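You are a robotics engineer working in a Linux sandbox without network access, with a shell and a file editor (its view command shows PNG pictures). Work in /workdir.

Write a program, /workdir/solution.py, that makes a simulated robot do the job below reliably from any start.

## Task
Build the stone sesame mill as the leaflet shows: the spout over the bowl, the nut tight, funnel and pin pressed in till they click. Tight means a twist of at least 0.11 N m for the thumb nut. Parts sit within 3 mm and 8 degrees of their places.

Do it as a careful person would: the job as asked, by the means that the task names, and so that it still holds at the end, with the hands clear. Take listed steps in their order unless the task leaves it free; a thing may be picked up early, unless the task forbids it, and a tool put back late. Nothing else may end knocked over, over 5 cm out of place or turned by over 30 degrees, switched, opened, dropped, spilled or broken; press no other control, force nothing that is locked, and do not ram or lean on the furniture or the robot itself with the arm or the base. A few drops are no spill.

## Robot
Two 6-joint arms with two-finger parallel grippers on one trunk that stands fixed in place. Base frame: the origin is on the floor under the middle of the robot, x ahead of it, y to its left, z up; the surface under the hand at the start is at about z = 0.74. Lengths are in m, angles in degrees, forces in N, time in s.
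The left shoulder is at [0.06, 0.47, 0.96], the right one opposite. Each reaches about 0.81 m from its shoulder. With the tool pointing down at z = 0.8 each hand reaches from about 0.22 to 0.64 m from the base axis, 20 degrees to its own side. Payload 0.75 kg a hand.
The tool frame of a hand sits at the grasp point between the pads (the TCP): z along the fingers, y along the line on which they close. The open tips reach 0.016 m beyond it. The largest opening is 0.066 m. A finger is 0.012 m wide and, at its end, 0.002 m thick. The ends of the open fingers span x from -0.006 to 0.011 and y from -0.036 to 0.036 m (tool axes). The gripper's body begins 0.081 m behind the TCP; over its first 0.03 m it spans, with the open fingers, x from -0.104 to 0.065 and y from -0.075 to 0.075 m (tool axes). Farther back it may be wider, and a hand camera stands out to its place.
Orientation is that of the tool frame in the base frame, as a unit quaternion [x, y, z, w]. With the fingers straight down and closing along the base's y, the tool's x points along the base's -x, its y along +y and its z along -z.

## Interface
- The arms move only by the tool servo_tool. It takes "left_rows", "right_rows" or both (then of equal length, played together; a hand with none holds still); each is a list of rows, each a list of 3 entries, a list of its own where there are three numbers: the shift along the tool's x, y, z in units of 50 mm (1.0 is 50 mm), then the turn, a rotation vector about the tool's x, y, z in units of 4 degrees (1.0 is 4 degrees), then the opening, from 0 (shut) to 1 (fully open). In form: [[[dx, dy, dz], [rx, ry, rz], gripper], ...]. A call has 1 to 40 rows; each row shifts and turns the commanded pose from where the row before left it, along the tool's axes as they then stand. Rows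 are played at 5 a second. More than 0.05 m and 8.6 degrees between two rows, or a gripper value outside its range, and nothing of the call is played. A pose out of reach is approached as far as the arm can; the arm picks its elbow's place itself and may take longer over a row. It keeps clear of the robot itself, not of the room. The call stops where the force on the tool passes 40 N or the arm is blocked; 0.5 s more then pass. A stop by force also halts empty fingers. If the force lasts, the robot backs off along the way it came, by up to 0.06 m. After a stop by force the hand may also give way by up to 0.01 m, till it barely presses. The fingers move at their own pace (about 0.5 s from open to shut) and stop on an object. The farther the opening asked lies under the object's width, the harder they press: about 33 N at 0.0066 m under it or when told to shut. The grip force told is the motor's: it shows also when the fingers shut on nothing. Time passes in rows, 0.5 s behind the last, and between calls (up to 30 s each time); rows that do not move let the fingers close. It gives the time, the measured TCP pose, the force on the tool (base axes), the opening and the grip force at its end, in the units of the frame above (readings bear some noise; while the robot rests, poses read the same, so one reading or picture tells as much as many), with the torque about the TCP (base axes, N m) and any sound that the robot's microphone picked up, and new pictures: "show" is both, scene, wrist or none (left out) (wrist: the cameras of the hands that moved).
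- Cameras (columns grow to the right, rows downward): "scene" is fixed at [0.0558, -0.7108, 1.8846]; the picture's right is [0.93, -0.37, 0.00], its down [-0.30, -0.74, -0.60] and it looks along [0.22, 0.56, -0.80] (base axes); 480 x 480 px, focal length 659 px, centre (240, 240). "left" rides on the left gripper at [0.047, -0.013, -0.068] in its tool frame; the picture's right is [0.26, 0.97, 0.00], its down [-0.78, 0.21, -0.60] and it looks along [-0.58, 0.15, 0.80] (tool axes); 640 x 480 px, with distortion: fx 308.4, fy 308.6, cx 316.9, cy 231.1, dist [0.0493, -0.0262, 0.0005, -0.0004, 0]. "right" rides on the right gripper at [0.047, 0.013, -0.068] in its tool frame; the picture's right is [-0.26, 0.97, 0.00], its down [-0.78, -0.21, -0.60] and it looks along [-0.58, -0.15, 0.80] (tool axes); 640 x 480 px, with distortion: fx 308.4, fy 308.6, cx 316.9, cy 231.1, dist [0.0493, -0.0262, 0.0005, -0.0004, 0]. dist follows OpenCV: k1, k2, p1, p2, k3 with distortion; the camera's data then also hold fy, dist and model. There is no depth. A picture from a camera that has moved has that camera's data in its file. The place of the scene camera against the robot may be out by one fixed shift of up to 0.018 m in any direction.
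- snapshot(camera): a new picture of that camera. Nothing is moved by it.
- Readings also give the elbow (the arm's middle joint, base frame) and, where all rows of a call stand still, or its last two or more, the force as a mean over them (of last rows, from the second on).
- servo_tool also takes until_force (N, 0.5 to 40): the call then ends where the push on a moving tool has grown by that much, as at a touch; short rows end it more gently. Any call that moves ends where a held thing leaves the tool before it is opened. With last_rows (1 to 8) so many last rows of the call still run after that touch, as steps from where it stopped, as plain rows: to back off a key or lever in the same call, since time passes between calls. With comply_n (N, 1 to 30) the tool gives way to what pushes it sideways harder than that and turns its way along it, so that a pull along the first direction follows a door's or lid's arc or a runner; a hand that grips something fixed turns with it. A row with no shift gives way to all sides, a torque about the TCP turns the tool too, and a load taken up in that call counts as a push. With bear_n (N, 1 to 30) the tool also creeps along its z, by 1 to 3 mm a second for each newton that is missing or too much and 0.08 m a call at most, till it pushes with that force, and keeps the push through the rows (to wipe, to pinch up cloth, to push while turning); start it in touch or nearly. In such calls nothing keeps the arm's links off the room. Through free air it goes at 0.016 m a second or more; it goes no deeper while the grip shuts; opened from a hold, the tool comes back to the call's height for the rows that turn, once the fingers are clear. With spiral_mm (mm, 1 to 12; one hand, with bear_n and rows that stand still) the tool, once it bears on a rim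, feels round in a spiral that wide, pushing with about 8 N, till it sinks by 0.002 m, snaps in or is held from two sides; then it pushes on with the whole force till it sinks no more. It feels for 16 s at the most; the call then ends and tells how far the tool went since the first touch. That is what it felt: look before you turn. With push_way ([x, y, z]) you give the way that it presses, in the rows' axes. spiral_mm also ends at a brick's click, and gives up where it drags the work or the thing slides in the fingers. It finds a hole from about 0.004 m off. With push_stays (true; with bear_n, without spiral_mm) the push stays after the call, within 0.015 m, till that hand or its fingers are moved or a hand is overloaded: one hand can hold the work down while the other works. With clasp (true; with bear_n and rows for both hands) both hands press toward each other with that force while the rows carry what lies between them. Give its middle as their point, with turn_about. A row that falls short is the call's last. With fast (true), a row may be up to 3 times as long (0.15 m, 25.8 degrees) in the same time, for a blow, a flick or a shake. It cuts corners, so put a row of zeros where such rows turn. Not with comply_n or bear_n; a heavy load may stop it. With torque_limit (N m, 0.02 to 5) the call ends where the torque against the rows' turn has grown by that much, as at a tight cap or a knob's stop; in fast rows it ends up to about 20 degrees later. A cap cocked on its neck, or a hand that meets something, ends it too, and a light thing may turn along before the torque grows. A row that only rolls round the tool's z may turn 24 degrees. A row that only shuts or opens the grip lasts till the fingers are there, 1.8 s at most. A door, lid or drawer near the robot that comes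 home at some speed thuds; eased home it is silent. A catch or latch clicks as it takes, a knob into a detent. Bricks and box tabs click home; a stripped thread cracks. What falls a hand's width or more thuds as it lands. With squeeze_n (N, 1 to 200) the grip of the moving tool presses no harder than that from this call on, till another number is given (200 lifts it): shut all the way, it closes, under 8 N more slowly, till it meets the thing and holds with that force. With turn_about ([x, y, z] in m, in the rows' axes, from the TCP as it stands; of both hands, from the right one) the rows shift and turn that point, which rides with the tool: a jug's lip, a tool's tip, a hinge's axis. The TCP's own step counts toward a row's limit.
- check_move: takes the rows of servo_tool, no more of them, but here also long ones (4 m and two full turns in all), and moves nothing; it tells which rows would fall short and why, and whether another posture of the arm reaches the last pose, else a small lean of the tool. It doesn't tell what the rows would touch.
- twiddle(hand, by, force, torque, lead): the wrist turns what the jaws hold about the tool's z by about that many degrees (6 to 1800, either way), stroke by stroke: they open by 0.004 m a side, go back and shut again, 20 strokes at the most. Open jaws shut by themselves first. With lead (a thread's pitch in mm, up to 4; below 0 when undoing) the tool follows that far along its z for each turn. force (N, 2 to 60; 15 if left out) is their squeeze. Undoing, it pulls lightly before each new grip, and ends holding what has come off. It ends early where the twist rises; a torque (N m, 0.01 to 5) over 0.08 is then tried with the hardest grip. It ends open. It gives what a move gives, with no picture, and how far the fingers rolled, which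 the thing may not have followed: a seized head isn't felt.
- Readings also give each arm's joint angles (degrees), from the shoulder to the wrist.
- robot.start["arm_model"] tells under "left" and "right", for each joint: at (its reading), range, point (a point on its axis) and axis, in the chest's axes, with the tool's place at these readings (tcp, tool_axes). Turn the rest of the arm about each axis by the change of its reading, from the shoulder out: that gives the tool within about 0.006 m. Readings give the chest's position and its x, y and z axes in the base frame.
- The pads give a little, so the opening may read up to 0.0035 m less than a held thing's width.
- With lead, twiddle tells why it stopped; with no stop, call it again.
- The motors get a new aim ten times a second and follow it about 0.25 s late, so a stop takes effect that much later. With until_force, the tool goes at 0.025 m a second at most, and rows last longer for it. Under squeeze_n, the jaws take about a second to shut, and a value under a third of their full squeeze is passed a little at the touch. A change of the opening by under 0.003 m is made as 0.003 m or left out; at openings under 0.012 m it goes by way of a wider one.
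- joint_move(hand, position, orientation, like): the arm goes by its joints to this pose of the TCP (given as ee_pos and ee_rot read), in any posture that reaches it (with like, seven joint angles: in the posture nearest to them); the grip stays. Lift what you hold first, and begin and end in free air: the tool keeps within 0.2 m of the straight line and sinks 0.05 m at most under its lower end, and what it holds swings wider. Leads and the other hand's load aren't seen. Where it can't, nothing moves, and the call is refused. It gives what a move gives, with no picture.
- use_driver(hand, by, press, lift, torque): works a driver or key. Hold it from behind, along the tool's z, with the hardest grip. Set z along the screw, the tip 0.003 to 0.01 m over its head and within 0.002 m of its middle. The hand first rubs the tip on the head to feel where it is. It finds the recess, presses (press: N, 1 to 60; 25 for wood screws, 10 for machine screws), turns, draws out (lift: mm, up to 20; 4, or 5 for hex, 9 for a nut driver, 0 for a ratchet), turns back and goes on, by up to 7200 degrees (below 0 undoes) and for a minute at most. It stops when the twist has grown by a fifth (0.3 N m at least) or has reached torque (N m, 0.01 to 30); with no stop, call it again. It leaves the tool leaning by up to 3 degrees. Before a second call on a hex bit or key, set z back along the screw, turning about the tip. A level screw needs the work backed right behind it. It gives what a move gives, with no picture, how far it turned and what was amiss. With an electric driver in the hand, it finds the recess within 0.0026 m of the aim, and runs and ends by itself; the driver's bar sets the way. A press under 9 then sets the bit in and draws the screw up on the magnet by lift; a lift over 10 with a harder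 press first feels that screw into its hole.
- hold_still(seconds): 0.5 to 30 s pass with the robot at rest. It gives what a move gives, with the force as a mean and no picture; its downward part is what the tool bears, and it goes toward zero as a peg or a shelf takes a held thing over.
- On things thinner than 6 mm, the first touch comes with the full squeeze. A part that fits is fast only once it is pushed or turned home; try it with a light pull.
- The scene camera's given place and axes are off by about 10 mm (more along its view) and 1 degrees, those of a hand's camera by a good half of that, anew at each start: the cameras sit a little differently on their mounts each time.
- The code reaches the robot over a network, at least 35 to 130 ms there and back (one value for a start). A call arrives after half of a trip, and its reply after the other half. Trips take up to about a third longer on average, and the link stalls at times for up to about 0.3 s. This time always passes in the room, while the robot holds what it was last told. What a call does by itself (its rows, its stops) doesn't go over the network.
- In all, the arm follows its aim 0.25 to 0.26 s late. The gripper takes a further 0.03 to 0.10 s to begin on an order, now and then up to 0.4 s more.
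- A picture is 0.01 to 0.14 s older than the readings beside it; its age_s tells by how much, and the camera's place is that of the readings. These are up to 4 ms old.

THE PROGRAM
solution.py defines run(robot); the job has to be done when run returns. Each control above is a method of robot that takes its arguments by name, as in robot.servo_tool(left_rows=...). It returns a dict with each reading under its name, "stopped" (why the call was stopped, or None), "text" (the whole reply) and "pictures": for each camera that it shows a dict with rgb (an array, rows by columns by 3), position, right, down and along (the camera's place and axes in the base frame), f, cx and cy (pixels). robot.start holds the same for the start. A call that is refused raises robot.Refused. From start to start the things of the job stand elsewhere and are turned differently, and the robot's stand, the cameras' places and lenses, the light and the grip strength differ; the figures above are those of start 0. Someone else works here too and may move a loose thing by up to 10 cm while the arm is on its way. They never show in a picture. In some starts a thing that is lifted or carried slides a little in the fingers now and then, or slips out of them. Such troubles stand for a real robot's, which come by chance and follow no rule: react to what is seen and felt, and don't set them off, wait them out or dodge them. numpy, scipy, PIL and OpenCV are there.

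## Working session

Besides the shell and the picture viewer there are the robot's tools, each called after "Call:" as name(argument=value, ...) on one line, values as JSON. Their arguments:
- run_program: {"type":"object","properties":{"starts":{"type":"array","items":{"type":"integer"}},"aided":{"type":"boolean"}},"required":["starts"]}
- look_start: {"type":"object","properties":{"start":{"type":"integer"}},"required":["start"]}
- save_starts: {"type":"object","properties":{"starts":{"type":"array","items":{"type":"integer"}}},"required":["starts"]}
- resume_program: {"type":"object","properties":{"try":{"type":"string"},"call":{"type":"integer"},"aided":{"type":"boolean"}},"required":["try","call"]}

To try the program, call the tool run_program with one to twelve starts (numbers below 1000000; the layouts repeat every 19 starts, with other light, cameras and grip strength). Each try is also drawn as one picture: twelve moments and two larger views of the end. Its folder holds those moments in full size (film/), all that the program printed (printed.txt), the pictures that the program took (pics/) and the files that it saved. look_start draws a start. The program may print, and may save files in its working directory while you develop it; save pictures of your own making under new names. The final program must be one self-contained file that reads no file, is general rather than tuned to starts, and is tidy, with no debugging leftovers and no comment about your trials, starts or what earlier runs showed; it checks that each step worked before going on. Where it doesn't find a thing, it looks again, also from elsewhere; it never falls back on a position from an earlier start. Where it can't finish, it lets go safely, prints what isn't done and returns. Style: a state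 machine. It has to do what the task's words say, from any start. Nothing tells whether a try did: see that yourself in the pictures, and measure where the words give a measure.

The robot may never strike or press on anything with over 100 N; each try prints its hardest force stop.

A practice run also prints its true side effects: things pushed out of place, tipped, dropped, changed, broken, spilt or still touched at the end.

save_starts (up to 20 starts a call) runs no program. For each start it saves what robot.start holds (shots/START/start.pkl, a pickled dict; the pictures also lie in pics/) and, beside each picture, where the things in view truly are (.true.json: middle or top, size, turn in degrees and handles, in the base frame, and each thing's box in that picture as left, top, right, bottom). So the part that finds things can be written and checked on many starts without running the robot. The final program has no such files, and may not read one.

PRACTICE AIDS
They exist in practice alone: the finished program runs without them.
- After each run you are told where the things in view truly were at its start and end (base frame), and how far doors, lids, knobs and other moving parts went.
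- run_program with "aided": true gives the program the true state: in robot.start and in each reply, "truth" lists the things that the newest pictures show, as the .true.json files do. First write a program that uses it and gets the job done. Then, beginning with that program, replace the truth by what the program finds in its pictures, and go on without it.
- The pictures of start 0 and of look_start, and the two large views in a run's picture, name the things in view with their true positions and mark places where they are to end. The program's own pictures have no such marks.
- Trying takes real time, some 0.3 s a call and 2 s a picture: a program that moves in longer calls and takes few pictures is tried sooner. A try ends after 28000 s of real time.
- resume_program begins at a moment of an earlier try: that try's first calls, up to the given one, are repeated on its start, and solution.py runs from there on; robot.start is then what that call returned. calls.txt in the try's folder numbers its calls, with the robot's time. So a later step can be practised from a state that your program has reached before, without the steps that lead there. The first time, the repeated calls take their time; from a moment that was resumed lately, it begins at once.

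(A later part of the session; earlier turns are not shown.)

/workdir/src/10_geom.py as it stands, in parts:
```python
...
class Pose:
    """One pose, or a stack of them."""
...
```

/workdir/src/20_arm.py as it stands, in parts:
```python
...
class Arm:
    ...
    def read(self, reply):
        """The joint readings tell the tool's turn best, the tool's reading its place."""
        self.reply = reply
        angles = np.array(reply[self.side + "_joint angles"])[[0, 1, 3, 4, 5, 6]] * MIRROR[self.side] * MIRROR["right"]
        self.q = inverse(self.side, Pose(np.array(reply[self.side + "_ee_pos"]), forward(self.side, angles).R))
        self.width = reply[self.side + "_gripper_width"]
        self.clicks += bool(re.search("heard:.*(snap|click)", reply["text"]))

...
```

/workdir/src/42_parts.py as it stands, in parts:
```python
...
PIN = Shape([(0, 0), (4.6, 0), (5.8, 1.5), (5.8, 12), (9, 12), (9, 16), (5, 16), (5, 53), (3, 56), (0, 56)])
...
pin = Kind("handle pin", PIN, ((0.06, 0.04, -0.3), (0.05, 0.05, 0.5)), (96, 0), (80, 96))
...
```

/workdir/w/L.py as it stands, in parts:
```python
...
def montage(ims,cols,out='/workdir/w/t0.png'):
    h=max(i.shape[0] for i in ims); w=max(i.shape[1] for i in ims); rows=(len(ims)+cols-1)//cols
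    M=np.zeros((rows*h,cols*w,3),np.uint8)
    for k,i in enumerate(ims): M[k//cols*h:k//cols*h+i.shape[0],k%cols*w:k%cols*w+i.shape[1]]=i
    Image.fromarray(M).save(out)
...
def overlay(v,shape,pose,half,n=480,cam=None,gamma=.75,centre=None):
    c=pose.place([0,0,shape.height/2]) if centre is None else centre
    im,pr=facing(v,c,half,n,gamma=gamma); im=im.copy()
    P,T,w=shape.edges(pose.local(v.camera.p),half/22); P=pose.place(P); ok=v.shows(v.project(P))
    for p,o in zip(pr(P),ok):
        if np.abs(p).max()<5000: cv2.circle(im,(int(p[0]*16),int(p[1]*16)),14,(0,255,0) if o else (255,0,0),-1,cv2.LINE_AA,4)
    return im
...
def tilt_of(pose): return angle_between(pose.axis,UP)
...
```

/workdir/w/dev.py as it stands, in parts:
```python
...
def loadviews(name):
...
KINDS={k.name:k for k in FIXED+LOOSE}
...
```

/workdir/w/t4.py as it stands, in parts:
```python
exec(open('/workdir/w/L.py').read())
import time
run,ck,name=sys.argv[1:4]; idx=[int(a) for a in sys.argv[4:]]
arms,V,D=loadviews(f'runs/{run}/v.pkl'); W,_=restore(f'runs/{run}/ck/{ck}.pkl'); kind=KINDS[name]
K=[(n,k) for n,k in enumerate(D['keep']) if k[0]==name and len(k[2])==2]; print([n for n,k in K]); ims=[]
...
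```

```bash
cd /workdir; cat > w/t5.py <<'EOF'
exec(open('/workdir/w/L.py').read())
# usage: run kind first count
run,name,first,count=sys.argv[1],sys.argv[2],int(sys.argv[3]),int(sys.argv[4]); half=float(sys.argv[5]) if len(sys.argv)>5 else .05
arms,V,D=loadviews(f'runs/{run}/v.pkl'); kind=KINDS[name]
K=[k for k in D['keep'] if k[0]==name]; print(len(K),[(n,int(tilt_of(Pose(*k[1]))),round(k[1][0][2],3),len(k[2])) for n,k in enumerate(K)])
ims=[]
for n in range(first,min(first+count,len(K))):
    k=K[n]
    for j in k[2][:2]:
        im=overlay(V[j],kind.shape,Pose(*k[1]),half,330); cv2.putText(im,str(n),(5,20),0,.7,(255,255,0),2); ims.append(im)
montage(ims[:15],5)
EOF
export OMP_NUM_THREADS=1; python3 w/t5.py 030_start38 "handle pin" 14 5
```

```text
46 [(0, 95, np.float64(0.758), 2), (1, 94, np.float64(0.758), 1), (2, 95, np.float64(0.758), 3), (3, 95, np.float64(0.759), 4), (4, 94, np.float64(0.788), 1), (5, 95, np.float64(0.8), 1), (6, 95, np.float64(0.758), 2), (7, 95, np.float64(0.759), 1), (8, 95, np.float64(0.759), 3), (9, 95, np.float64(0.759), 4), (10, 96, np.float64(0.79), 1), (11, 1, np.float64(0.914), 1), (12, 6, np.float64(0.867), 1), (13, 2, np.float64(0.871), 2), (14, 2, np.float64(0.87), 1), (15, 1, np.float64(0.868), 2), (16, 95, np.float64(0.756), 2), (17, 94, np.float64(0.752), 2), (18, 79, np.float64(0.752), 2), (19, 95, np.float64(0.75), 2), (20, 95, np.float64(0.751), 2), (21, 95, np.float64(0.761), 2), (22, 3, np.float64(0.87), 2), (23, 71, np.float64(0.743), 2), (24, 95, np.float64(0.752), 2), (25, 94, np.float64(0.755), 2), (26, 96, np.float64(0.75), 2), (27, 91, np.float64(0.767), 2), (28, 95, np.float64(0.762), 2), (29, 2, np.float64(0.87), 2), (30, 7, np.float64(0.871), 1), (31, 2, np.float64(0.87), 2), (32, 6, np.float64(0.87), 1), (33, 2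, np.float64(0.87), 1), (34, 2, np.float64(0.863), 2), (35, 99, np.float64(0.759), 2), (36, 100, np.float64(0.759), 2), (37, 100, np.float64(0.76), 1), (38, 100, np.float64(0.76), 1), (39, 100, np.float64(0.76), 2), (40, 102, np.float64(0.788), 1), (41, 0, np.float64(0.915), 1), (42, 1, np.float64(0.871), 1), (43, 0, np.float64(0.871), 1), (44, 2, np.float64(0.862), 2), (45, 2, np.float64(0.862), 2)]
```

```bash
cd /workdir; sed -i 's/print(len(K),.*/print(len(K))/' w/t5.py; sed -i 's/^for n in range(first,min(first+count,len(K))):/for n in (range(first,min(first+count,len(K))) if len(sys.argv)<7 else eval(sys.argv[6])):/' w/t5.py; export OMP_NUM_THREADS=1; python3 w/t5.py 030_start38 "handle pin" 0 0 .045 "[12,13,14,15,22,29,30,31,32,33]"
```

```text
46
```

View /workdir/w/t0.png

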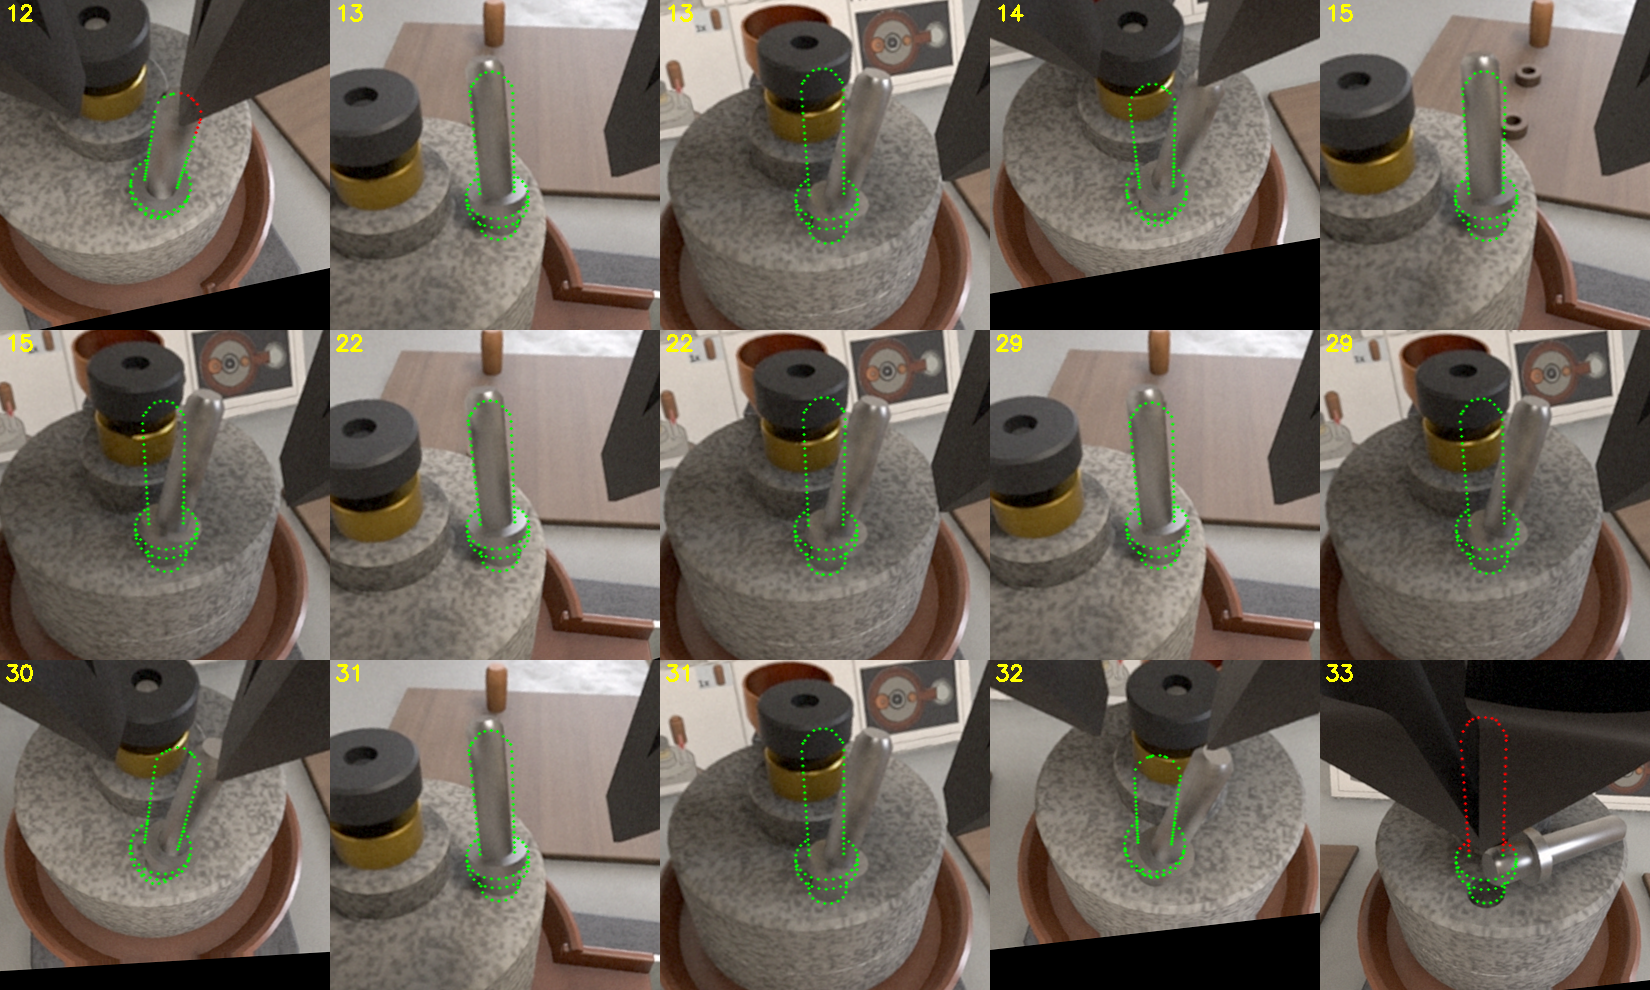

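```bash
cd /workdir; for s in 41 43; do echo == $s; awk '/^ENTER handle/{p=1} p' runs/030_start$s/log.txt | cut -c1-200 | sed -E 's/ dq \[[^]]*\]//' | grep -v "seek\|down 14" | head -42; done; grep -h -A2 "^PRESS handle" runs/030_start*/log.txt | grep -v "^PRESS\|^--" | paste - - | cut -c1-170
```

```text
== 41
ENTER handle pin n 608 t 1430
      down 0 lag [-0.3 -0.  -0.8] F [-4.0, -8.0, 5.1] M [-0.02, 0.31, 0.07] w 8.6 n 610
      probe 0 0 h 7.0 lag [0.8 1.  2.9] F [-5.1, -11.2, 8.8] M [-0.17, 0.26, 0.27] w 8.6 n 611
LOWER handle pin n 611 t 1437
      h 6.8 stuck 1 lag [1.6 1.1 6.6] F [-6.6, -9.3, 9.5] M [-0.11, 0.3, 0.07] w 8.6 n 612
RELEASE handle pin n 612 t 1439
      eased lag [1.7 1.2 0.9] F [-1.5, -1.0, 0.1] M [0.02, -0.31, -0.06] w 8.6 n 613
PRESS handle pin n 615 t 1443
   pressing right lean 20 [52. 50. 53.  2. 57. -2.]
   refit handle pin sup 0.19 n 78 moved [-1.9  0.1 -0. ] [-0.4  3.9 -0. ]
TROUBLE the handle pin isn't where it was
RECOVER handle pin n 617 t 1448
CHOOSE handle pin n 618 t 1449
FIND_MILL handle pin n 618 t 1449
   refit base sup 0.46 n 135 moved [ 0.4  0.2 -0.6] [ 0.  -0.1  0.2]
CHOOSE handle pin n 669 t 1529
LOCATE handle pin n 669 t 1529
   on seat sup 0.48 [-0.9 -0.7  9.7] tilt 4.2
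PLAN handle pin n 674 t 1542
   move 6.1 right True lean 28 [-3.2 -0.6 42.4]
AIM handle pin n 674 t 1544
   refit runner stone sup 0.37 n 215 moved [-0.9 -0.7 -0. ] [-0.  -0.   0.7]
   runner turned by 1.3
PICK handle pin n 678 t 1552
   refit base sup 0.66 n 45 moved [ 0.5  0.8 -0.3] [ 0.  -0.1 -0.4]
   refit handle pin sup 0.41 n 87 moved [0.  0.  0.2] [ 0.1  0.2 -0. ]
   refit handle pin sup 0.40 n 242 moved [-0.  -0.   0.1] [-0.   0.1 -0.1]
      down 0 lag [0.7 0.3 2.5] F [1.6, 1.7, 4.9] M [-0.2, 0.28, -0.03] w 20.7 n 684
      down 0 lag [0.2 0.4 0.2] F [1.5, 0.9, 3.6] M [-0.21, 0.28, -0.03] w 20.7 n 687
   refit handle pin sup 0.43 n 348 moved [-0.   0.1  0.1] [ 0.   0.1 -0.1]
      shut lag [ 0.2  0.5 -0.1] F [0.9, 0.7, 6.0] M [-0.21, 0.27, -0.06] w 8.6 n 689
   in hand sup 0.41/0.38 [17.4  0.1 39.2] moved [ 0.   0.5 -0.1] [-0.7  0.2  0.4] wide [-0.   0.5 -0. ] [-0.7  0.2  0.4] w 8.6
CARRY handle pin n 691 t 1569
      over lag [ 0.3 -0.5 -3.7] F [11.5, 15.6, 0.0] M [-0.28, 0.13, 0.07] w 8.6 n 692
   in hand sup 0.43/0.42 [17.4  0.1 39.2] moved [-0.2  0.3  0.6] [-0.5  0.1  0.3] wide [-0.1  0.3  0.6] [-0.3  0.5  0.2] w 8.6
   refit base sup 0.68 n 45 moved [ 0.6  0.7 -0.3] [ 0.  -0.1 -0.3]
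ENTER handle pin n 694 t 1573
      down 0 lag [ 2.  -1.7  2.7] F [1.2, 0.9, 4.3] M [-0.3, 0.18, 0.11] w 8.6 n 696
      down 0 lag [ 0.4 -0.5  0.4] F [1.2, 0.6, 4.0] M [-0.17, 0.25, 0.05] w 8.6 n 699
      probe 0 0 h 11.0 lag [1.  0.2 7. ] F [-3.0, -2.4, 11.2] M [-0.43, 0.15, 0.02] w 8.6 n 700
   in hand sup 0.55/0.58 [17.4  0.1 39.2] moved [ 1.5  0.1 -0.5] [-0.2  3.9  0.2] wide [ 1.8  0.  -1. ] [-0.1  4.9  0. ] w 8.6
      down 0 lag [ 0.  -0.3  2.7] F [-1.2, -2.2, 2.4] M [0.03, 0.09, -0.03] w 8.6 n 704
== 43
ENTER handle pin n 806 t 1688
      down 0 lag [-0.9  0.2 -0.7] F [-11.5, -13.5, 5.8] M [-0.15, 0.29, 0.12] w 8.6 n 808
      probe 0 0 h 11.6 lag [0.5 1.4 7.4] F [-10.1, -12.3, 11.1] M [-0.14, 0.34, 0.14] w 8.6 n 809
   in hand sup 0.76/0.74 [-29.8   0.1  14.2] moved [-0.1  0.1  0.5] [-0.   1.  -0.2] wide [0.  0.3 0. ] [-0.   1.1 -0.3] w 8.6
      down 0 lag [-1.   1.5 -0.8] F [-11.3, -12.7, 4.7] M [0.15, -0.04, -0.14] w 8.6 n 813
      down 0 lag [ 0.4 -0.4 -0.1] F [-10.4, -12.0, 5.6] M [-0.12, 0.3, 0.1] w 8.6 n 816
      probe 0 0 h 11.8 lag [0.1 1.2 7.7] F [-6.3, -7.7, 9.0] M [-0.15, 0.37, 0.1] w 8.6 n 817
   in hand sup 0.72/0.71 [-29.8   0.1  14.2] moved [-0.   0.1 -0.1] [-0.   0.3 -0.2] wide [ 0.1  0.3 -0.8] [-0.1  0.2 -0.3] w 8.6
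      down 0 lag [-0.4  0.5 -0.4] F [-11.2, -12.9, 6.4] M [-0.12, 0.3, 0.14] w 8.6 n 821
      probe 1 0 h 11.9 lag [-0.1  0.9  7.8] F [-8.3, -9.9, 9.9] M [-0.13, 0.29, 0.13] w 8.6 n 822
   in hand sup 0.73/0.74 [-29.8   0.1  14.2] moved [ 0.1  0.1 -0.5] [-0.  -0.1 -0.1] wide [ 0.2 -0.4  2.6] [0.3 3.8 0.5] w 8.6
      down 0 lag [-0.4  0.4 -1.2] F [-11.0, -14.1, 6.3] M [-0.06, 0.34, 0.1] w 8.6 n 826
      probe -1 0 h 7.9 lag [-0.4 -0.4  3.8] F [-12.0, -14.0, 10.6] M [-0.18, 0.33, 0.07] w 8.6 n 827
LOWER handle pin n 827 t 1733
      h 7.9 stuck 1 lag [-0.3 -0.5  7.6] F [-6.3, -8.6, 7.1] M [-0.15, 0.35, 0.06] w 8.6 n 828
RELEASE handle pin n 828 t 1734
      eased lag [-0.3 -0.5  0.7] F [-1.7, -2.0, 0.6] M [0.15, -0.3, -0.14] w 8.6 n 829
PRESS handle pin n 831 t 1739
   pressing left lean 45 [-46.  52.  58.  44.  50. -76.]
   refit handle pin sup 0.16 n 80 moved [-0.4 -0.4  0.5] [ 0.9  0.6 -0. ]
TROUBLE the handle pin isn't where it was
RECOVER handle pin n 834 t 1746
CHOOSE handle pin n 835 t 1748
FIND_MILL handle pin n 835 t 1748
   refit base sup 0.44 n 146 moved [-0.4 -0.9 -0.3] [ 0.1 -0.   0.3]
CHOOSE handle pin n 885 t 1814
LOCATE handle pin n 885 t 1814
   on seat sup 0.16 [2.  1.7 1.1] tilt 0.8
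   inspect handle pin left sup 0.29 moved [  6.1   3.5 -10.3] tilt 96 yaw -93.9  hover -1.8 [0.6785 0.2045 0.7492] [0.485, -0.033, 0.748] 135.0
   inspect handle pin left sup 0.22 moved [  4.3   3.7 -26.1] tilt 91 yaw -86.0  hover -4.7 [0.6806 0.1821 0.7474] [0.485, -0.033, 0.748] 135.0
   inspect handle pin left sup 0.26 moved [  7.   -2.8 -10.6] tilt 97 yaw 102.1  hover 0.8 [0.6741 0.2264 0.7523] [0.485, -0.033, 0.748] 135.0
   inspect handle pin left sup 0.17 moved [3.8 0.4 5. ] tilt 94 yaw 88.8  hover 1.2 [0.2486 0.1279 0.7526] [0.485, -0.033, 0.748] 135.0
   inspect handle pin left sup 0.23 moved [10.6  0.2 -1.2] tilt 105 yaw -100.9  hover -1.8 [0.6765 0.2099 0.7528] [0.485, -0.033, 0.748] 135.0
   inspect handle pin left sup 0.19 moved [-8.3  2.5  2.3] tilt 96 yaw 68.0  hover 2.5 [0.5463 0.2436 0.7535] [0.485, -0.033, 0.748] 135.0
TROUBLE the handle pin isn't found
RECOVER handle pin n 959 t 1943
CHOOSE handle pin n 959 t 1943
FIND_MILL handle pin n 959 t 1943
   refit base sup 0.43 n 145 moved [-1.1 -0.1  0.6] [-0.  -0.2  0.1]
CHOOSE handle pin n 1009 t 2012
LOCATE handle pin n 1009 t 2012
   on seat sup 0.19 [ 0.5 -1.8  3.4] tilt 1.3
   pressing left lean 10 [-50.  51.  50.   5.  71. -11.]	   refit handle pin sup 0.37 n 75 moved [ 0.9 -0.4 -0.1] [ 4.8 -3.8 -0.1]
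   pressing left lean 10 [-50.  51.  48.   7.  73. -22.]	   refit handle pin sup 0.16 n 87 moved [-1.4  3.4  1.3] [ 6.9  2.2 -0. ]
   pressing left lean 20 [-54.  47.  57.  19.  64. -51.]	   refit handle pin sup 0.22 n 78 moved [3.9 0.3 0.1] [ 1.1 -6.7 -0. ]
   pressing left lean 20 [-50.  43.  64.   6.  54.  -9.]	   refit handle pin sup 0.47 n 88 moved [-0.   0.6  2. ] [ 0.7 -0.6 -0. ]
   pressing right lean 20 [40. 50. 53. -1. 59. -7.]	   refit handle pin sup 0.44 n 77 moved [-0.1  0.  -0.1] [-0.8  0.6  0. ]
   pressing right lean 55 [ 39.  53.  61.  59.  27. -72.]	   refit handle pin sup 0.70 n 67 moved [-0.5 -0.7 -0.1] [-1.3 -0.2 -0. ]
   pressing right lean 20 [52. 50. 53.  2. 57. -2.]	   refit handle pin sup 0.19 n 78 moved [-1.9  0.1 -0. ] [-0.4  3.9 -0. ]
   pressing right lean 20 [52. 50. 53.  3. 57. -2.]	   refit handle pin sup 0.35 n 77 moved [-0.2  0.4  0.7] [-1.  -0.2  0. ]
   pressing right lean 55 [ 44.  53.  61.  63.  34. -82.]	   refit handle pin sup 0.60 n 79 moved [ 0.  -0.1  2.5] [-1.  -0.1  0. ]
   pressing left lean 45 [-46.  52.  58.  44.  50. -76.]	   refit handle pin sup 0.16 n 80 moved [-0.4 -0.4  0.5] [ 0.9  0.6 -0. ]
   pressing right lean 55 [ 30.  61.  46.  62.  63. -93.]	   refit handle pin sup 0.71 n 76 moved [-0.1 -0.2  0.2] [-1.7  0.7  0. ]
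   pressing right lean 60 [ 60.  53.  63. -72.  28.  92.]	   refit handle pin sup 0.66 n 65 moved [1.  0.4 1.6] [ 0.1 -0.2 -0. ]
   pressing right lean 20 [50. 51. 52. -9. 58. 29.]	   refit handle pin sup 0.40 n 81 moved [0.2 0.1 0.7] [-0.6 -0.2 -0. ]
   pressing right lean 55 [ 60.  46.  75. -73.  29.  94.]	   refit handle pin sup 0.68 n 86 moved [ 0.2  0.  -0.2] [-0.4  1.1  0. ]
   pressing left lean 20 [-58.  48.  56.  16.  61. -46.]	   refit handle pin sup 0.47 n 85 moved [0.1 1.2 0.1] [ 0.1 -0.6 -0. ]
   pressing right lean 20 [51. 50. 53.  1. 59. -6.]	   refit handle pin sup 0.42 n 76 moved [ 0.1 -0.   0. ] [-0.3  0.6  0. ]
```

```bash
cd /workdir; cat > w/t6.py <<'EOF'
exec(open('/workdir/w/L.py').read())
# pin views on the seat
ims=[]
for run,picks in eval(sys.argv[1]):
    arms,V,D=loadviews(f'runs/{run}/v.pkl')
    K=[k for k in D['keep'] if k[0]==pin.name]
    on=[n for n,k in enumerate(K) if .855<k[1][0][2]<.9 and tilt_of(Pose(*k[1]))<30]
    first=[n for n in on if K[n][1][0][2]<.876][0]
    for n in picks:
        k=K[first+n]
        for j in k[2][:2]:
            im=overlay(V[j],PIN,Pose(*k[1]),.05,330); cv2.putText(im,run[-2:]+' %d'%n,(5,20),0,.7,(255,255,0),2); ims.append(im)
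montage(ims[:15],5)
EOF
export OMP_NUM_THREADS=1; python3 w/t6.py "[('030_start41',[-1,0,1,2]),('030_start43',[-2,-1,0,1]),('030_start44',[0,1]),('030_start46',[0,1])]"; awk '/^ENTER handle/{p=1} p' runs/030_start43/log.txt | cut -c1-260 | sed -E 's/ dq \[[^]]*\]//' | tail -32
```

```text
LOCATE handle pin n 1025 t 2038
   inspect handle pin left sup 0.32 moved [-1.8 -1.2  1.9] tilt 95 yaw -92.2  hover -1.2 [0.6771 0.2151 0.75  ] [0.485, -0.033, 0.748] 135.0
PLAN handle pin n 1027 t 2042
TROUBLE no grasp takes the handle pin to its place
RECOVER handle pin n 1027 t 2042
CHOOSE handle pin n 1027 t 2042
LOCATE handle pin n 1027 t 2042
   inspect handle pin left sup 0.31 moved [ 1.1 -2.4 -0.8] tilt 97 yaw -93.6  hover -1.9 [0.6782 0.2128 0.7492] [0.485, -0.033, 0.748] 135.0
PLAN handle pin n 1031 t 2048
TROUBLE no grasp takes the handle pin to its place
RECOVER handle pin n 1031 t 2048
CHOOSE handle pin n 1031 t 2048
LOCATE handle pin n 1031 t 2048
   inspect handle pin left sup 0.30 moved [ 0.  -0.7  0.5] tilt 95 yaw -92.1  hover -1.4 [0.6782 0.2121 0.7497] [0.485, -0.033, 0.748] 135.0
PLAN handle pin n 1035 t 2054
TROUBLE no grasp takes the handle pin to its place
RECOVER handle pin n 1035 t 2054
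CHOOSE handle pin n 1035 t 2054
LOCATE handle pin n 1035 t 2055
   inspect handle pin left sup 0.29 moved [-0.4 -1.2  0.6] tilt 95 yaw 96.7  hover -1.0 [0.6778 0.2109 0.7503] [0.485, -0.033, 0.748] 135.0
PLAN handle pin n 1039 t 2060
TROUBLE no grasp takes the handle pin to its place
RECOVER handle pin n 1039 t 2061
CHOOSE handle pin n 1039 t 2061
LOCATE handle pin n 1039 t 2061
   inspect handle pin left sup 0.29 moved [ 0.9  0.8 -1.8] tilt 95 yaw 98.1  hover -2.6 [0.6787 0.2118 0.7485] [0.485, -0.033, 0.748] 135.0
PLAN handle pin n 1043 t 2067
TROUBLE no grasp takes the handle pin to its place
RECOVER handle pin n 1043 t 2067
CHOOSE handle pin n 1043 t 2067
FINISH handle pin n 1043 t 2067
   TRUTH base [0.561, 0.102, 0.826] -114.0 0 | sesame bowl [111.   1.  39.] yaw 124 tilt 0 | catch pan [14.  0. 74.] yaw 0 tilt 0 | furrowed millstone [-0.  1. 98.] yaw 0 tilt 0 | runner stone [ -0.   1. 125.] yaw 0 tilt 0 | brass collar [ -0.   1. 152.] yaw -
```

View /workdir/w/t0.png

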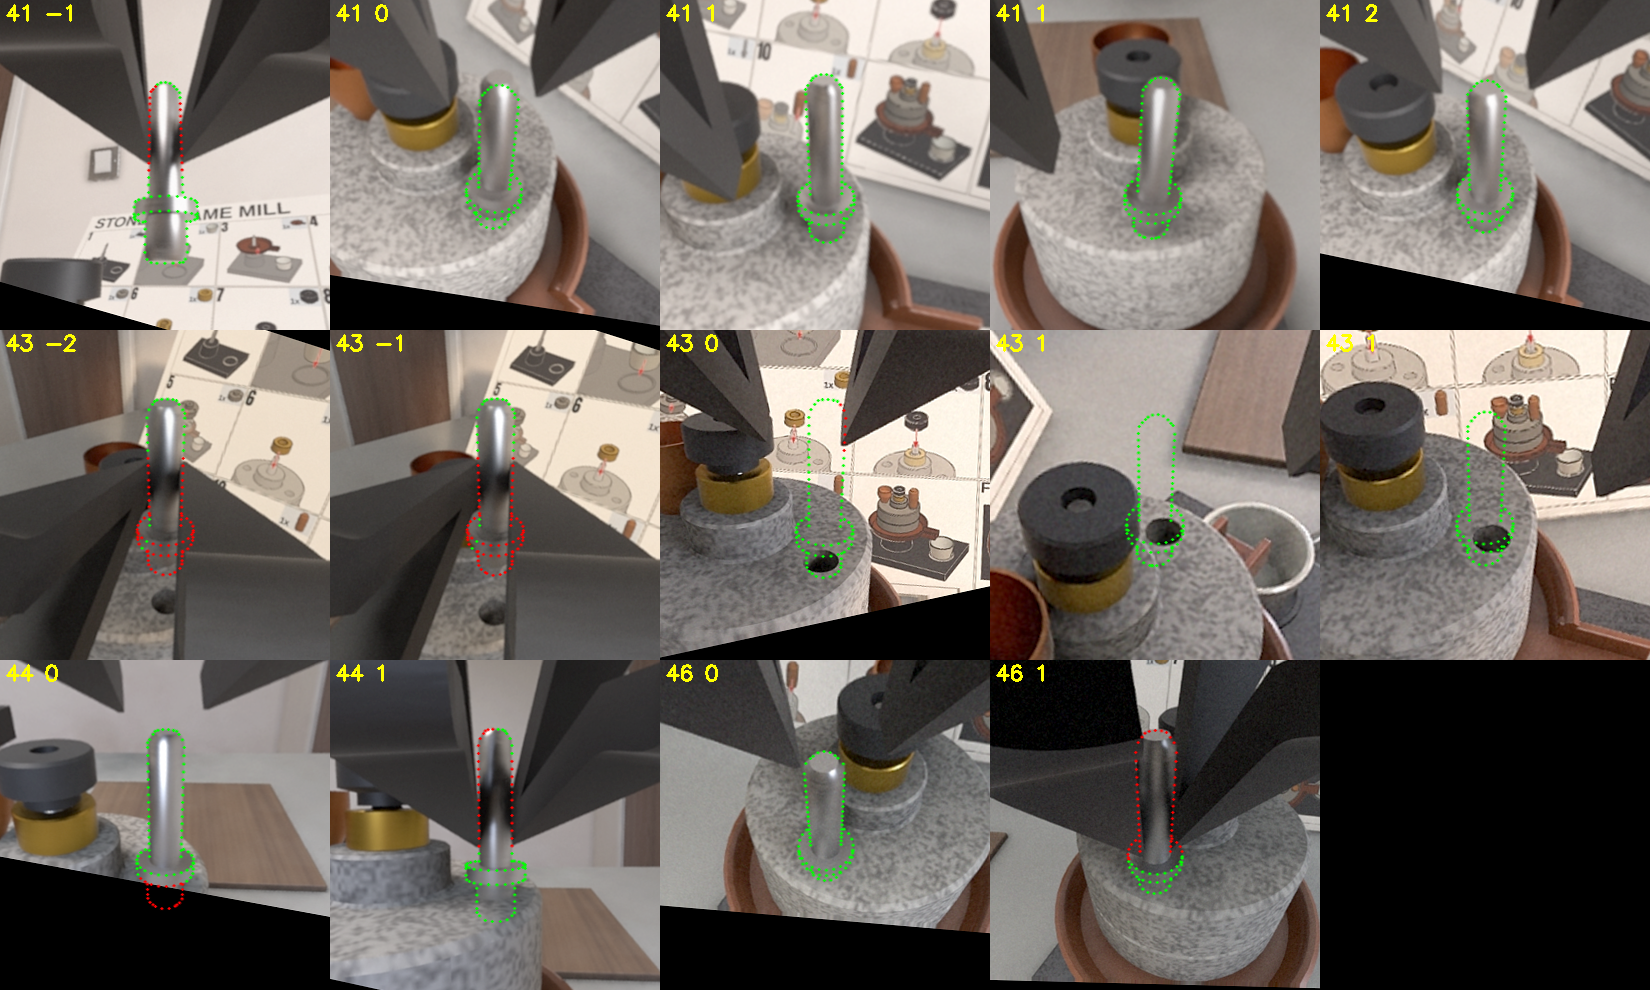

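```bash
cd /workdir; for s in 39 40 42 44 45 46 47 48 49; do echo == $s; awk '/^PLAN handle/{p=1} /^VERIFY handle/{p=0} p' runs/030_start$s/log.txt | grep -E "move|probe| h .*stuck|pressing|push|heard" | sed -E 's/ dq \[[^]]*\]//; s/ M \[.*//' | grep -v "refit\|in hand\|inspect" | cut -c1-130 | tail -14; done
```

```text
== 39
   move 5.9 right True lean 20 [-1.5  0.  42.8]
      probe 0 0 h 6.0 lag [-0.3  0.1  2. ] F [-5.0, -3.1, 6.8]
      h 5.5 stuck 1 lag [0.6 0.5 5.5] F [3.5, 2.5, 9.3]
   pressing right lean 20 [40. 50. 53. -1. 59. -7.]
      push 4 sunk -2.8 lag [0.3 0.1 2.8] F [9.3, 8.7, 4.9]
      push 8 sunk -2.8 lag [ 0.1 -0.1  2.3] F [13.9, 11.3, 9.6]
      push 11 sunk -2.3 lag [-0.7 -0.5  2. ] F [10.0, 8.7, 10.8]
      push 14 sunk -2.0 lag [-2.1 -2.2  0.8] F [4.8, 3.1, 12.5]
   call 731 servo_tool ['heard: snap']
      push 17 sunk -0.8 lag [-3.2 -2.8 -6.5] F [3.2, 2.2, 19.0]
== 40
   move 5.6 right True lean 73 [-13.    0.   41.1]
      probe 0 0 h 7.2 lag [-0.4  0.7  3.2] F [-5.3, -7.0, 7.2]
      h 7.0 stuck 1 lag [-0.2  0.9  7. ] F [-4.5, -6.2, 8.1]
   pressing right lean 55 [ 39.  53.  61.  59.  27. -72.]
      push 4 sunk -2.5 lag [ 0.4 -0.1  2.1] F [1.3, 0.4, 9.5]
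      push 8 sunk -2.1 lag [-0.2 -0.2  0.8] F [-1.4, 0.7, 9.4]
      push 11 sunk -0.8 lag [-0.2 -0.3  0.5] F [5.9, 4.7, 14.4]
   call 777 servo_tool ['heard: snap']
      push 14 sunk -0.5 lag [-0.9 -0.6 -3. ] F [7.8, 8.3, 14.6]
== 42
   move 5.6 right True lean 85 [-14.2   0.   38.3]
   move 5.7 right True lean 85 [-14.2   0.   38.3]
      probe 0 0 h 7.2 lag [0.2 0.4 3.2] F [-5.6, -9.7, 9.4]
      h 7.1 stuck 1 lag [0.4 0.7 7. ] F [-7.2, -10.5, 8.4]
   pressing right lean 55 [ 44.  53.  61.  63.  34. -82.]
      push 4 sunk -1.5 lag [-0.   0.2 -0.8] F [1.2, 1.4, 6.5]
      push 8 sunk 0.8 lag [-0.2  0.2 -0.4] F [6.5, 6.1, 11.0]
      push 11 sunk 1.2 lag [-0.2 -0.2 -1.2] F [5.2, 6.7, 13.1]
   call 638 servo_tool ['heard: snap']
      push 14 sunk 2.4 lag [-0.9 -0.8 -3.8] F [4.6, 4.9, 13.9]
== 44
   move 5.6 right True lean 73 [-13.    0.   41.1]
   move 5.6 right True lean 73 [-13.    0.   41.1]
   move 5.6 right True lean 73 [-13.    0.   41.1]
   move 5.6 right True lean 73 [-13.    0.   41.1]
   move 5.6 right True lean 73 [-13.    0.   41.1]
   move 5.6 right True lean 73 [-13.    0.   41.1]
   move 5.6 right True lean 73 [-13.    0.   41.1]
      probe 0 0 h 6.5 lag [0.1 0.2 2.4] F [-6.5, -4.4, 7.5]
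      h 6.3 stuck 1 lag [0.2 0.5 6.2] F [-6.7, -4.3, 7.8]
   pressing right lean 55 [ 30.  61.  46.  62.  63. -93.]
      push 4 sunk -3.0 lag [ 0.4 -0.4  2.6] F [-10.3, -5.4, 10.0]
      push 8 sunk -2.6 lag [ 0.3 -0.5  1.6] F [-6.5, -3.2, 14.6]
   call 772 servo_tool ['heard: snap']
      push 11 sunk -1.6 lag [ 0.2 -0.1 -3. ] F [1.4, 0.8, 14.9]
== 45
   move 5.6 right True lean 85 [-14.2   0.   38.3]
      probe 0 0 h 11.9 lag [0.2 1.3 7.7] F [-4.1, -9.8, 10.3]
      probe 0 0 h 7.5 lag [ 0.6 -0.2  3.4] F [-6.1, -9.9, 8.2]
      h 7.3 stuck 1 lag [1.1 0.2 7.1] F [-7.9, -13.4, 8.3]
   pressing right lean 60 [ 60.  53.  63. -72.  28.  92.]
      push 4 sunk -2.7 lag [-0.6 -0.2 -0.8] F [-1.0, -1.0, 7.5]
      push 8 sunk 0.8 lag [-0.4 -0.6 -1.2] F [2.0, 3.4, 11.0]
   call 608 servo_tool ['heard: snap']
      push 11 sunk 2.0 lag [-0.8 -0.8 -4.8] F [2.8, 4.6, 10.6]
== 46
   move 5.6 right True lean 85 [-14.2   0.   38.3]
      probe 0 0 h 7.7 lag [ 0.4 -0.2  3.7] F [-3.6, -7.8, 7.7]
      h 5.9 stuck 1 lag [0.1 0.2 5.7] F [-6.1, -13.9, 8.6]
   pressing right lean 20 [50. 51. 52. -9. 58. 29.]
      push 4 sunk -3.0 lag [-0.3  0.1  2.2] F [-9.8, -12.3, 5.6]
      push 8 sunk -2.2 lag [-0.5  0.3  1.1] F [-5.3, -7.9, 9.2]
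      push 11 sunk -1.1 lag [-0.5  0.3  0.6] F [6.6, 7.6, 16.4]
   call 594 servo_tool ['heard: snap']
      push 14 sunk -0.6 lag [-1.1 -0.3 -3. ] F [4.0, 4.2, 15.0]
== 47
   move 5.6 right True lean 85 [-14.2   0.   38.3]
      probe 0 0 h 6.3 lag [ 0.4 -0.3  2.2] F [-8.1, -8.2, 9.7]
      h 6.3 stuck 1 lag [ 0.4 -0.2  6. ] F [-7.9, -7.9, 8.4]
   pressing right lean 55 [ 60.  46.  75. -73.  29.  94.]
      push 4 sunk -2.7 lag [ 0.4 -0.   2.6] F [0.4, 2.2, 1.5]
      push 8 sunk -2.6 lag [ 0.8 -0.4  1.8] F [1.4, 3.1, 5.2]
      push 11 sunk -1.8 lag [ 0.7 -0.6  1.6] F [5.5, 8.1, 7.0]
      push 14 sunk -1.6 lag [ 0.5 -1.1  1.1] F [2.7, 3.5, 9.5]
   call 589 servo_tool ['heard: snap']
      push 17 sunk -1.1 lag [-0.2 -0.9 -3. ] F [-3.9, -9.6, 20.4]
== 48
   move 5.4 right True lean 90 [-12.5   0.   27. ]
      probe 0 0 h 6.7 lag [0.5 1.1 2.5] F [-4.9, -10.7, 10.0]
      h 6.6 stuck 1 lag [0.5 1.2 6.4] F [-5.3, -11.1, 10.4]
   pressing left lean 20 [-58.  48.  56.  16.  61. -46.]
      push 4 sunk -2.8 lag [0.  0.3 2.5] F [-7.2, 10.4, 4.7]
      push 8 sunk -2.5 lag [-0.2  0.4  1.5] F [4.1, -5.7, 13.5]
   call 641 servo_tool ['heard: snap']
      push 11 sunk -1.5 lag [-0.2  0.3 -3. ] F [-2.2, 3.2, 10.5]
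== 49
   move 5.5 right True lean 85 [-14.2   0.   38.3]
      probe 0 0 h 6.7 lag [ 1.9 -0.5  2.7] F [-4.2, -12.1, 8.8]
      h 6.6 stuck 1 lag [ 1.9 -0.4  6.5] F [-5.3, -14.5, 8.6]
   pressing right lean 20 [51. 50. 53.  1. 59. -6.]
      push 4 sunk -2.9 lag [0.1 0.  2.9] F [3.3, 2.8, 1.2]
      push 8 sunk -2.9 lag [-0.  -0.2  2.7] F [8.3, 8.5, 7.1]
      push 11 sunk -2.7 lag [-0.7 -1.5  2.2] F [4.7, 5.0, 8.5]
      push 14 sunk -2.2 lag [-1.3 -2.7  0.2] F [8.5, 10.4, 12.8]
   call 586 servo_tool ['heard: snap']
      push 17 sunk -0.2 lag [-1.3 -3.2 -4.5] F [-3.4, -5.6, 14.3]
```

```bash
cd /workdir; awk '/^PLAN furrowed/{p=1} /^VERIFY furrowed/{p=0} p' runs/030_start43/log.txt | sed -E 's/ dq \[[^]]*\]//; s/ M \[.*\] w/ w/' | grep -v "down 14\|^CHOOSE\|^RECOVER\|refit base" | cut -c1-190 | sed -n 9,62p; export OMP_NUM_THREADS=1; python3 w/t5.py 030_start43 "furrowed stone" 0 0 .1 "[6,9,13,14,19,24,25,26]"
```

```text
      shut lag [ 0.1 -0.3  0.3] F [-0.1, 1.8, 6.4] w 31.2 n 209
   in hand sup 0.61/0.61 [19.   0.2 42.2] moved [ 0.5 -0.2 -0.2] [ 0.2  0.2 -0.1] wide [ 0.5 -0.2 -0.2] [ 0.1  0.2 -0.2] w 31.2
CARRY furrowed stone n 211 t 493
   call 212 servo_tool ['heard: thud', 'stopped in row 18 (left hand): the held thing left the tool; the commanded pose is now the measured one']
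TROUBLE the left arm was stopped: stopped in row 18 (left hand): the held thing left the tool; the commanded pose is now the measured one
LOCATE furrowed stone n 214 t 498
   inspect furrowed stone left sup 0.44 moved [ 5.9 33.3 -1. ] tilt 158 yaw -61.8  hover -0.1 [0.6084 0.2753 0.7686] [0.611, 0.266, 0.775] -119.0
PLAN furrowed stone n 219 t 509
TROUBLE no grasp takes the furrowed stone to its place
LOCATE furrowed stone n 219 t 509
   inspect furrowed stone left sup 0.43 moved [ 0.3 -0.4 -0.3] tilt 158 yaw -61.5  hover -0.4 [0.6087 0.275  0.7683] [0.611, 0.266, 0.775] -119.0
PLAN furrowed stone n 223 t 520
TROUBLE no grasp takes the furrowed stone to its place
LOCATE furrowed stone n 223 t 521
   inspect furrowed stone left sup 0.43 moved [0.2 0.2 0. ] tilt 158 yaw -61.7  hover -0.4 [0.6089 0.2752 0.7683] [0.611, 0.266, 0.775] -119.0
PLAN furrowed stone n 227 t 531
TROUBLE no grasp takes the furrowed stone to its place
LOCATE furrowed stone n 227 t 532
   inspect furrowed stone left sup 0.44 moved [ 4.1 -3.6 11.5] tilt 23 yaw -27.9  hover 0.7 [0.6131 0.2716 0.7798] [0.611, 0.266, 0.775] -119.0
PLAN furrowed stone n 231 t 544
   move 6.0 left True lean 40 [-6.  -1.1 45.4]
AIM furrowed stone n 231 t 545
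PICK furrowed stone n 235 t 555
   refit furrowed stone sup 0.59 n 146 moved [-1.1  0.1  0.5] [-0.3 -0.5  0.1]
   refit furrowed stone sup 0.48 n 414 moved [-0.3 -0.  -0. ] [-0.2 -0.3 -0.2]
      down 0 lag [0.9 0.7 0.6] F [1.8, -0.5, 3.7] w 41.0 n 241
   refit furrowed stone sup 0.43 n 547 moved [-0.6 -0.   0.1] [-0.2 -0.4  0. ]
      shut lag [0.8 0.4 0.4] F [-2.2, 1.3, 4.4] w 31.2 n 243
   in hand sup 0.65/0.65 [25.2 -0.2 38.3] moved [ 0.4 -0.3 -0.5] [-0.2 -0.5 -0.9] wide [ 0.4 -0.3 -0.5] [-0.1 -0.5 -0.9] w 31.2
CARRY furrowed stone n 245 t 567
   call 246 servo_tool ['stopped in row 3 (left hand): the force on the tool passed its limit at 40 N (the readings are from after the stop); the commanded pose is now the measured one']
TROUBLE the left arm was stopped: stopped in row 3 (left hand): the force on the tool passed its limit at 40 N (the readings are from after the stop); the commanded pose is now the measured 
CARRY furrowed stone n 247 t 570
      over lag [ -1.1   0.6 -10.3] F [-12.2, 5.1, -2.3] w 31.2 n 249
   in hand sup 0.65/0.64 [25.2 -0.2 38.3] moved [-0.4 -0.3  0.2] [ 0.  -2.5 -0.7] wide [-0.4 -0.3  0.2] [ 0.  -2.5 -0.7] w 31.2
LOWER furrowed stone n 250 t 573
      h 6.2 stuck 0 lag [-2.5  0.3 -3.3] F [-16.7, 7.4, -2.1] w 31.2 n 251
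      h 0.5 stuck 0 lag [-0.6 -1.   5.6] F [-9.7, 3.5, 6.0] w 31.2 n 252
RELEASE furrowed stone n 252 t 577
      eased lag [-0.6 -0.9  1. ] F [0.3, 0.0, 6.1] w 31.2 n 253
LOCATE furrowed stone n 255 t 581
   inspect furrowed stone left sup 0.46 moved [ 0.9 -1.  -0.7] tilt 22 yaw -27.9  hover 0.9 [0.6139 0.2706 0.7796] [0.612, 0.265, 0.775] -120.0
PLAN furrowed stone n 259 t 591
   move 6.2 left True lean 35 [-5.   0.  45.9]
AIM furrowed stone n 259 t 592
PICK furrowed stone n 263 t 602
   refit furrowed stone sup 0.65 n 149 moved [-0.9  0.1  0.3] [-0.3 -0.4 -0.1]
   refit furrowed stone sup 0.49 n 408 moved [-0.4  0.   0. ] [-0.1 -0.2 -0.2]
      down 0 lag [-0.6 -0.1 -0.3] F [2.3, -1.0, 2.5] w 41.0 n 269
   refit furrowed stone sup 0.48 n 549 moved [-0.6  0.   0.2] [-0.2 -0.2 -0.4]
      shut lag [-0.5  0.1 -0.5] F [2.4, -1.4, 4.4] w 31.2 n 271
   in hand sup 0.59/0.58 [21.8 -0.  39.6] moved [ 0.2 -0.1 -0.4] [-0.3 -0.1 -0.5] wide [ 0.2 -0.1 -0.4] [-0.3 -0.1 -0.5] w 31.2
CARRY furrowed stone n 273 t 615
   call 274 servo_tool ['stopped in row 3 (left hand): the force on the tool passed its limit at 40 N (the readings are from after the stop); the commanded pose is now the measured one']
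33
```

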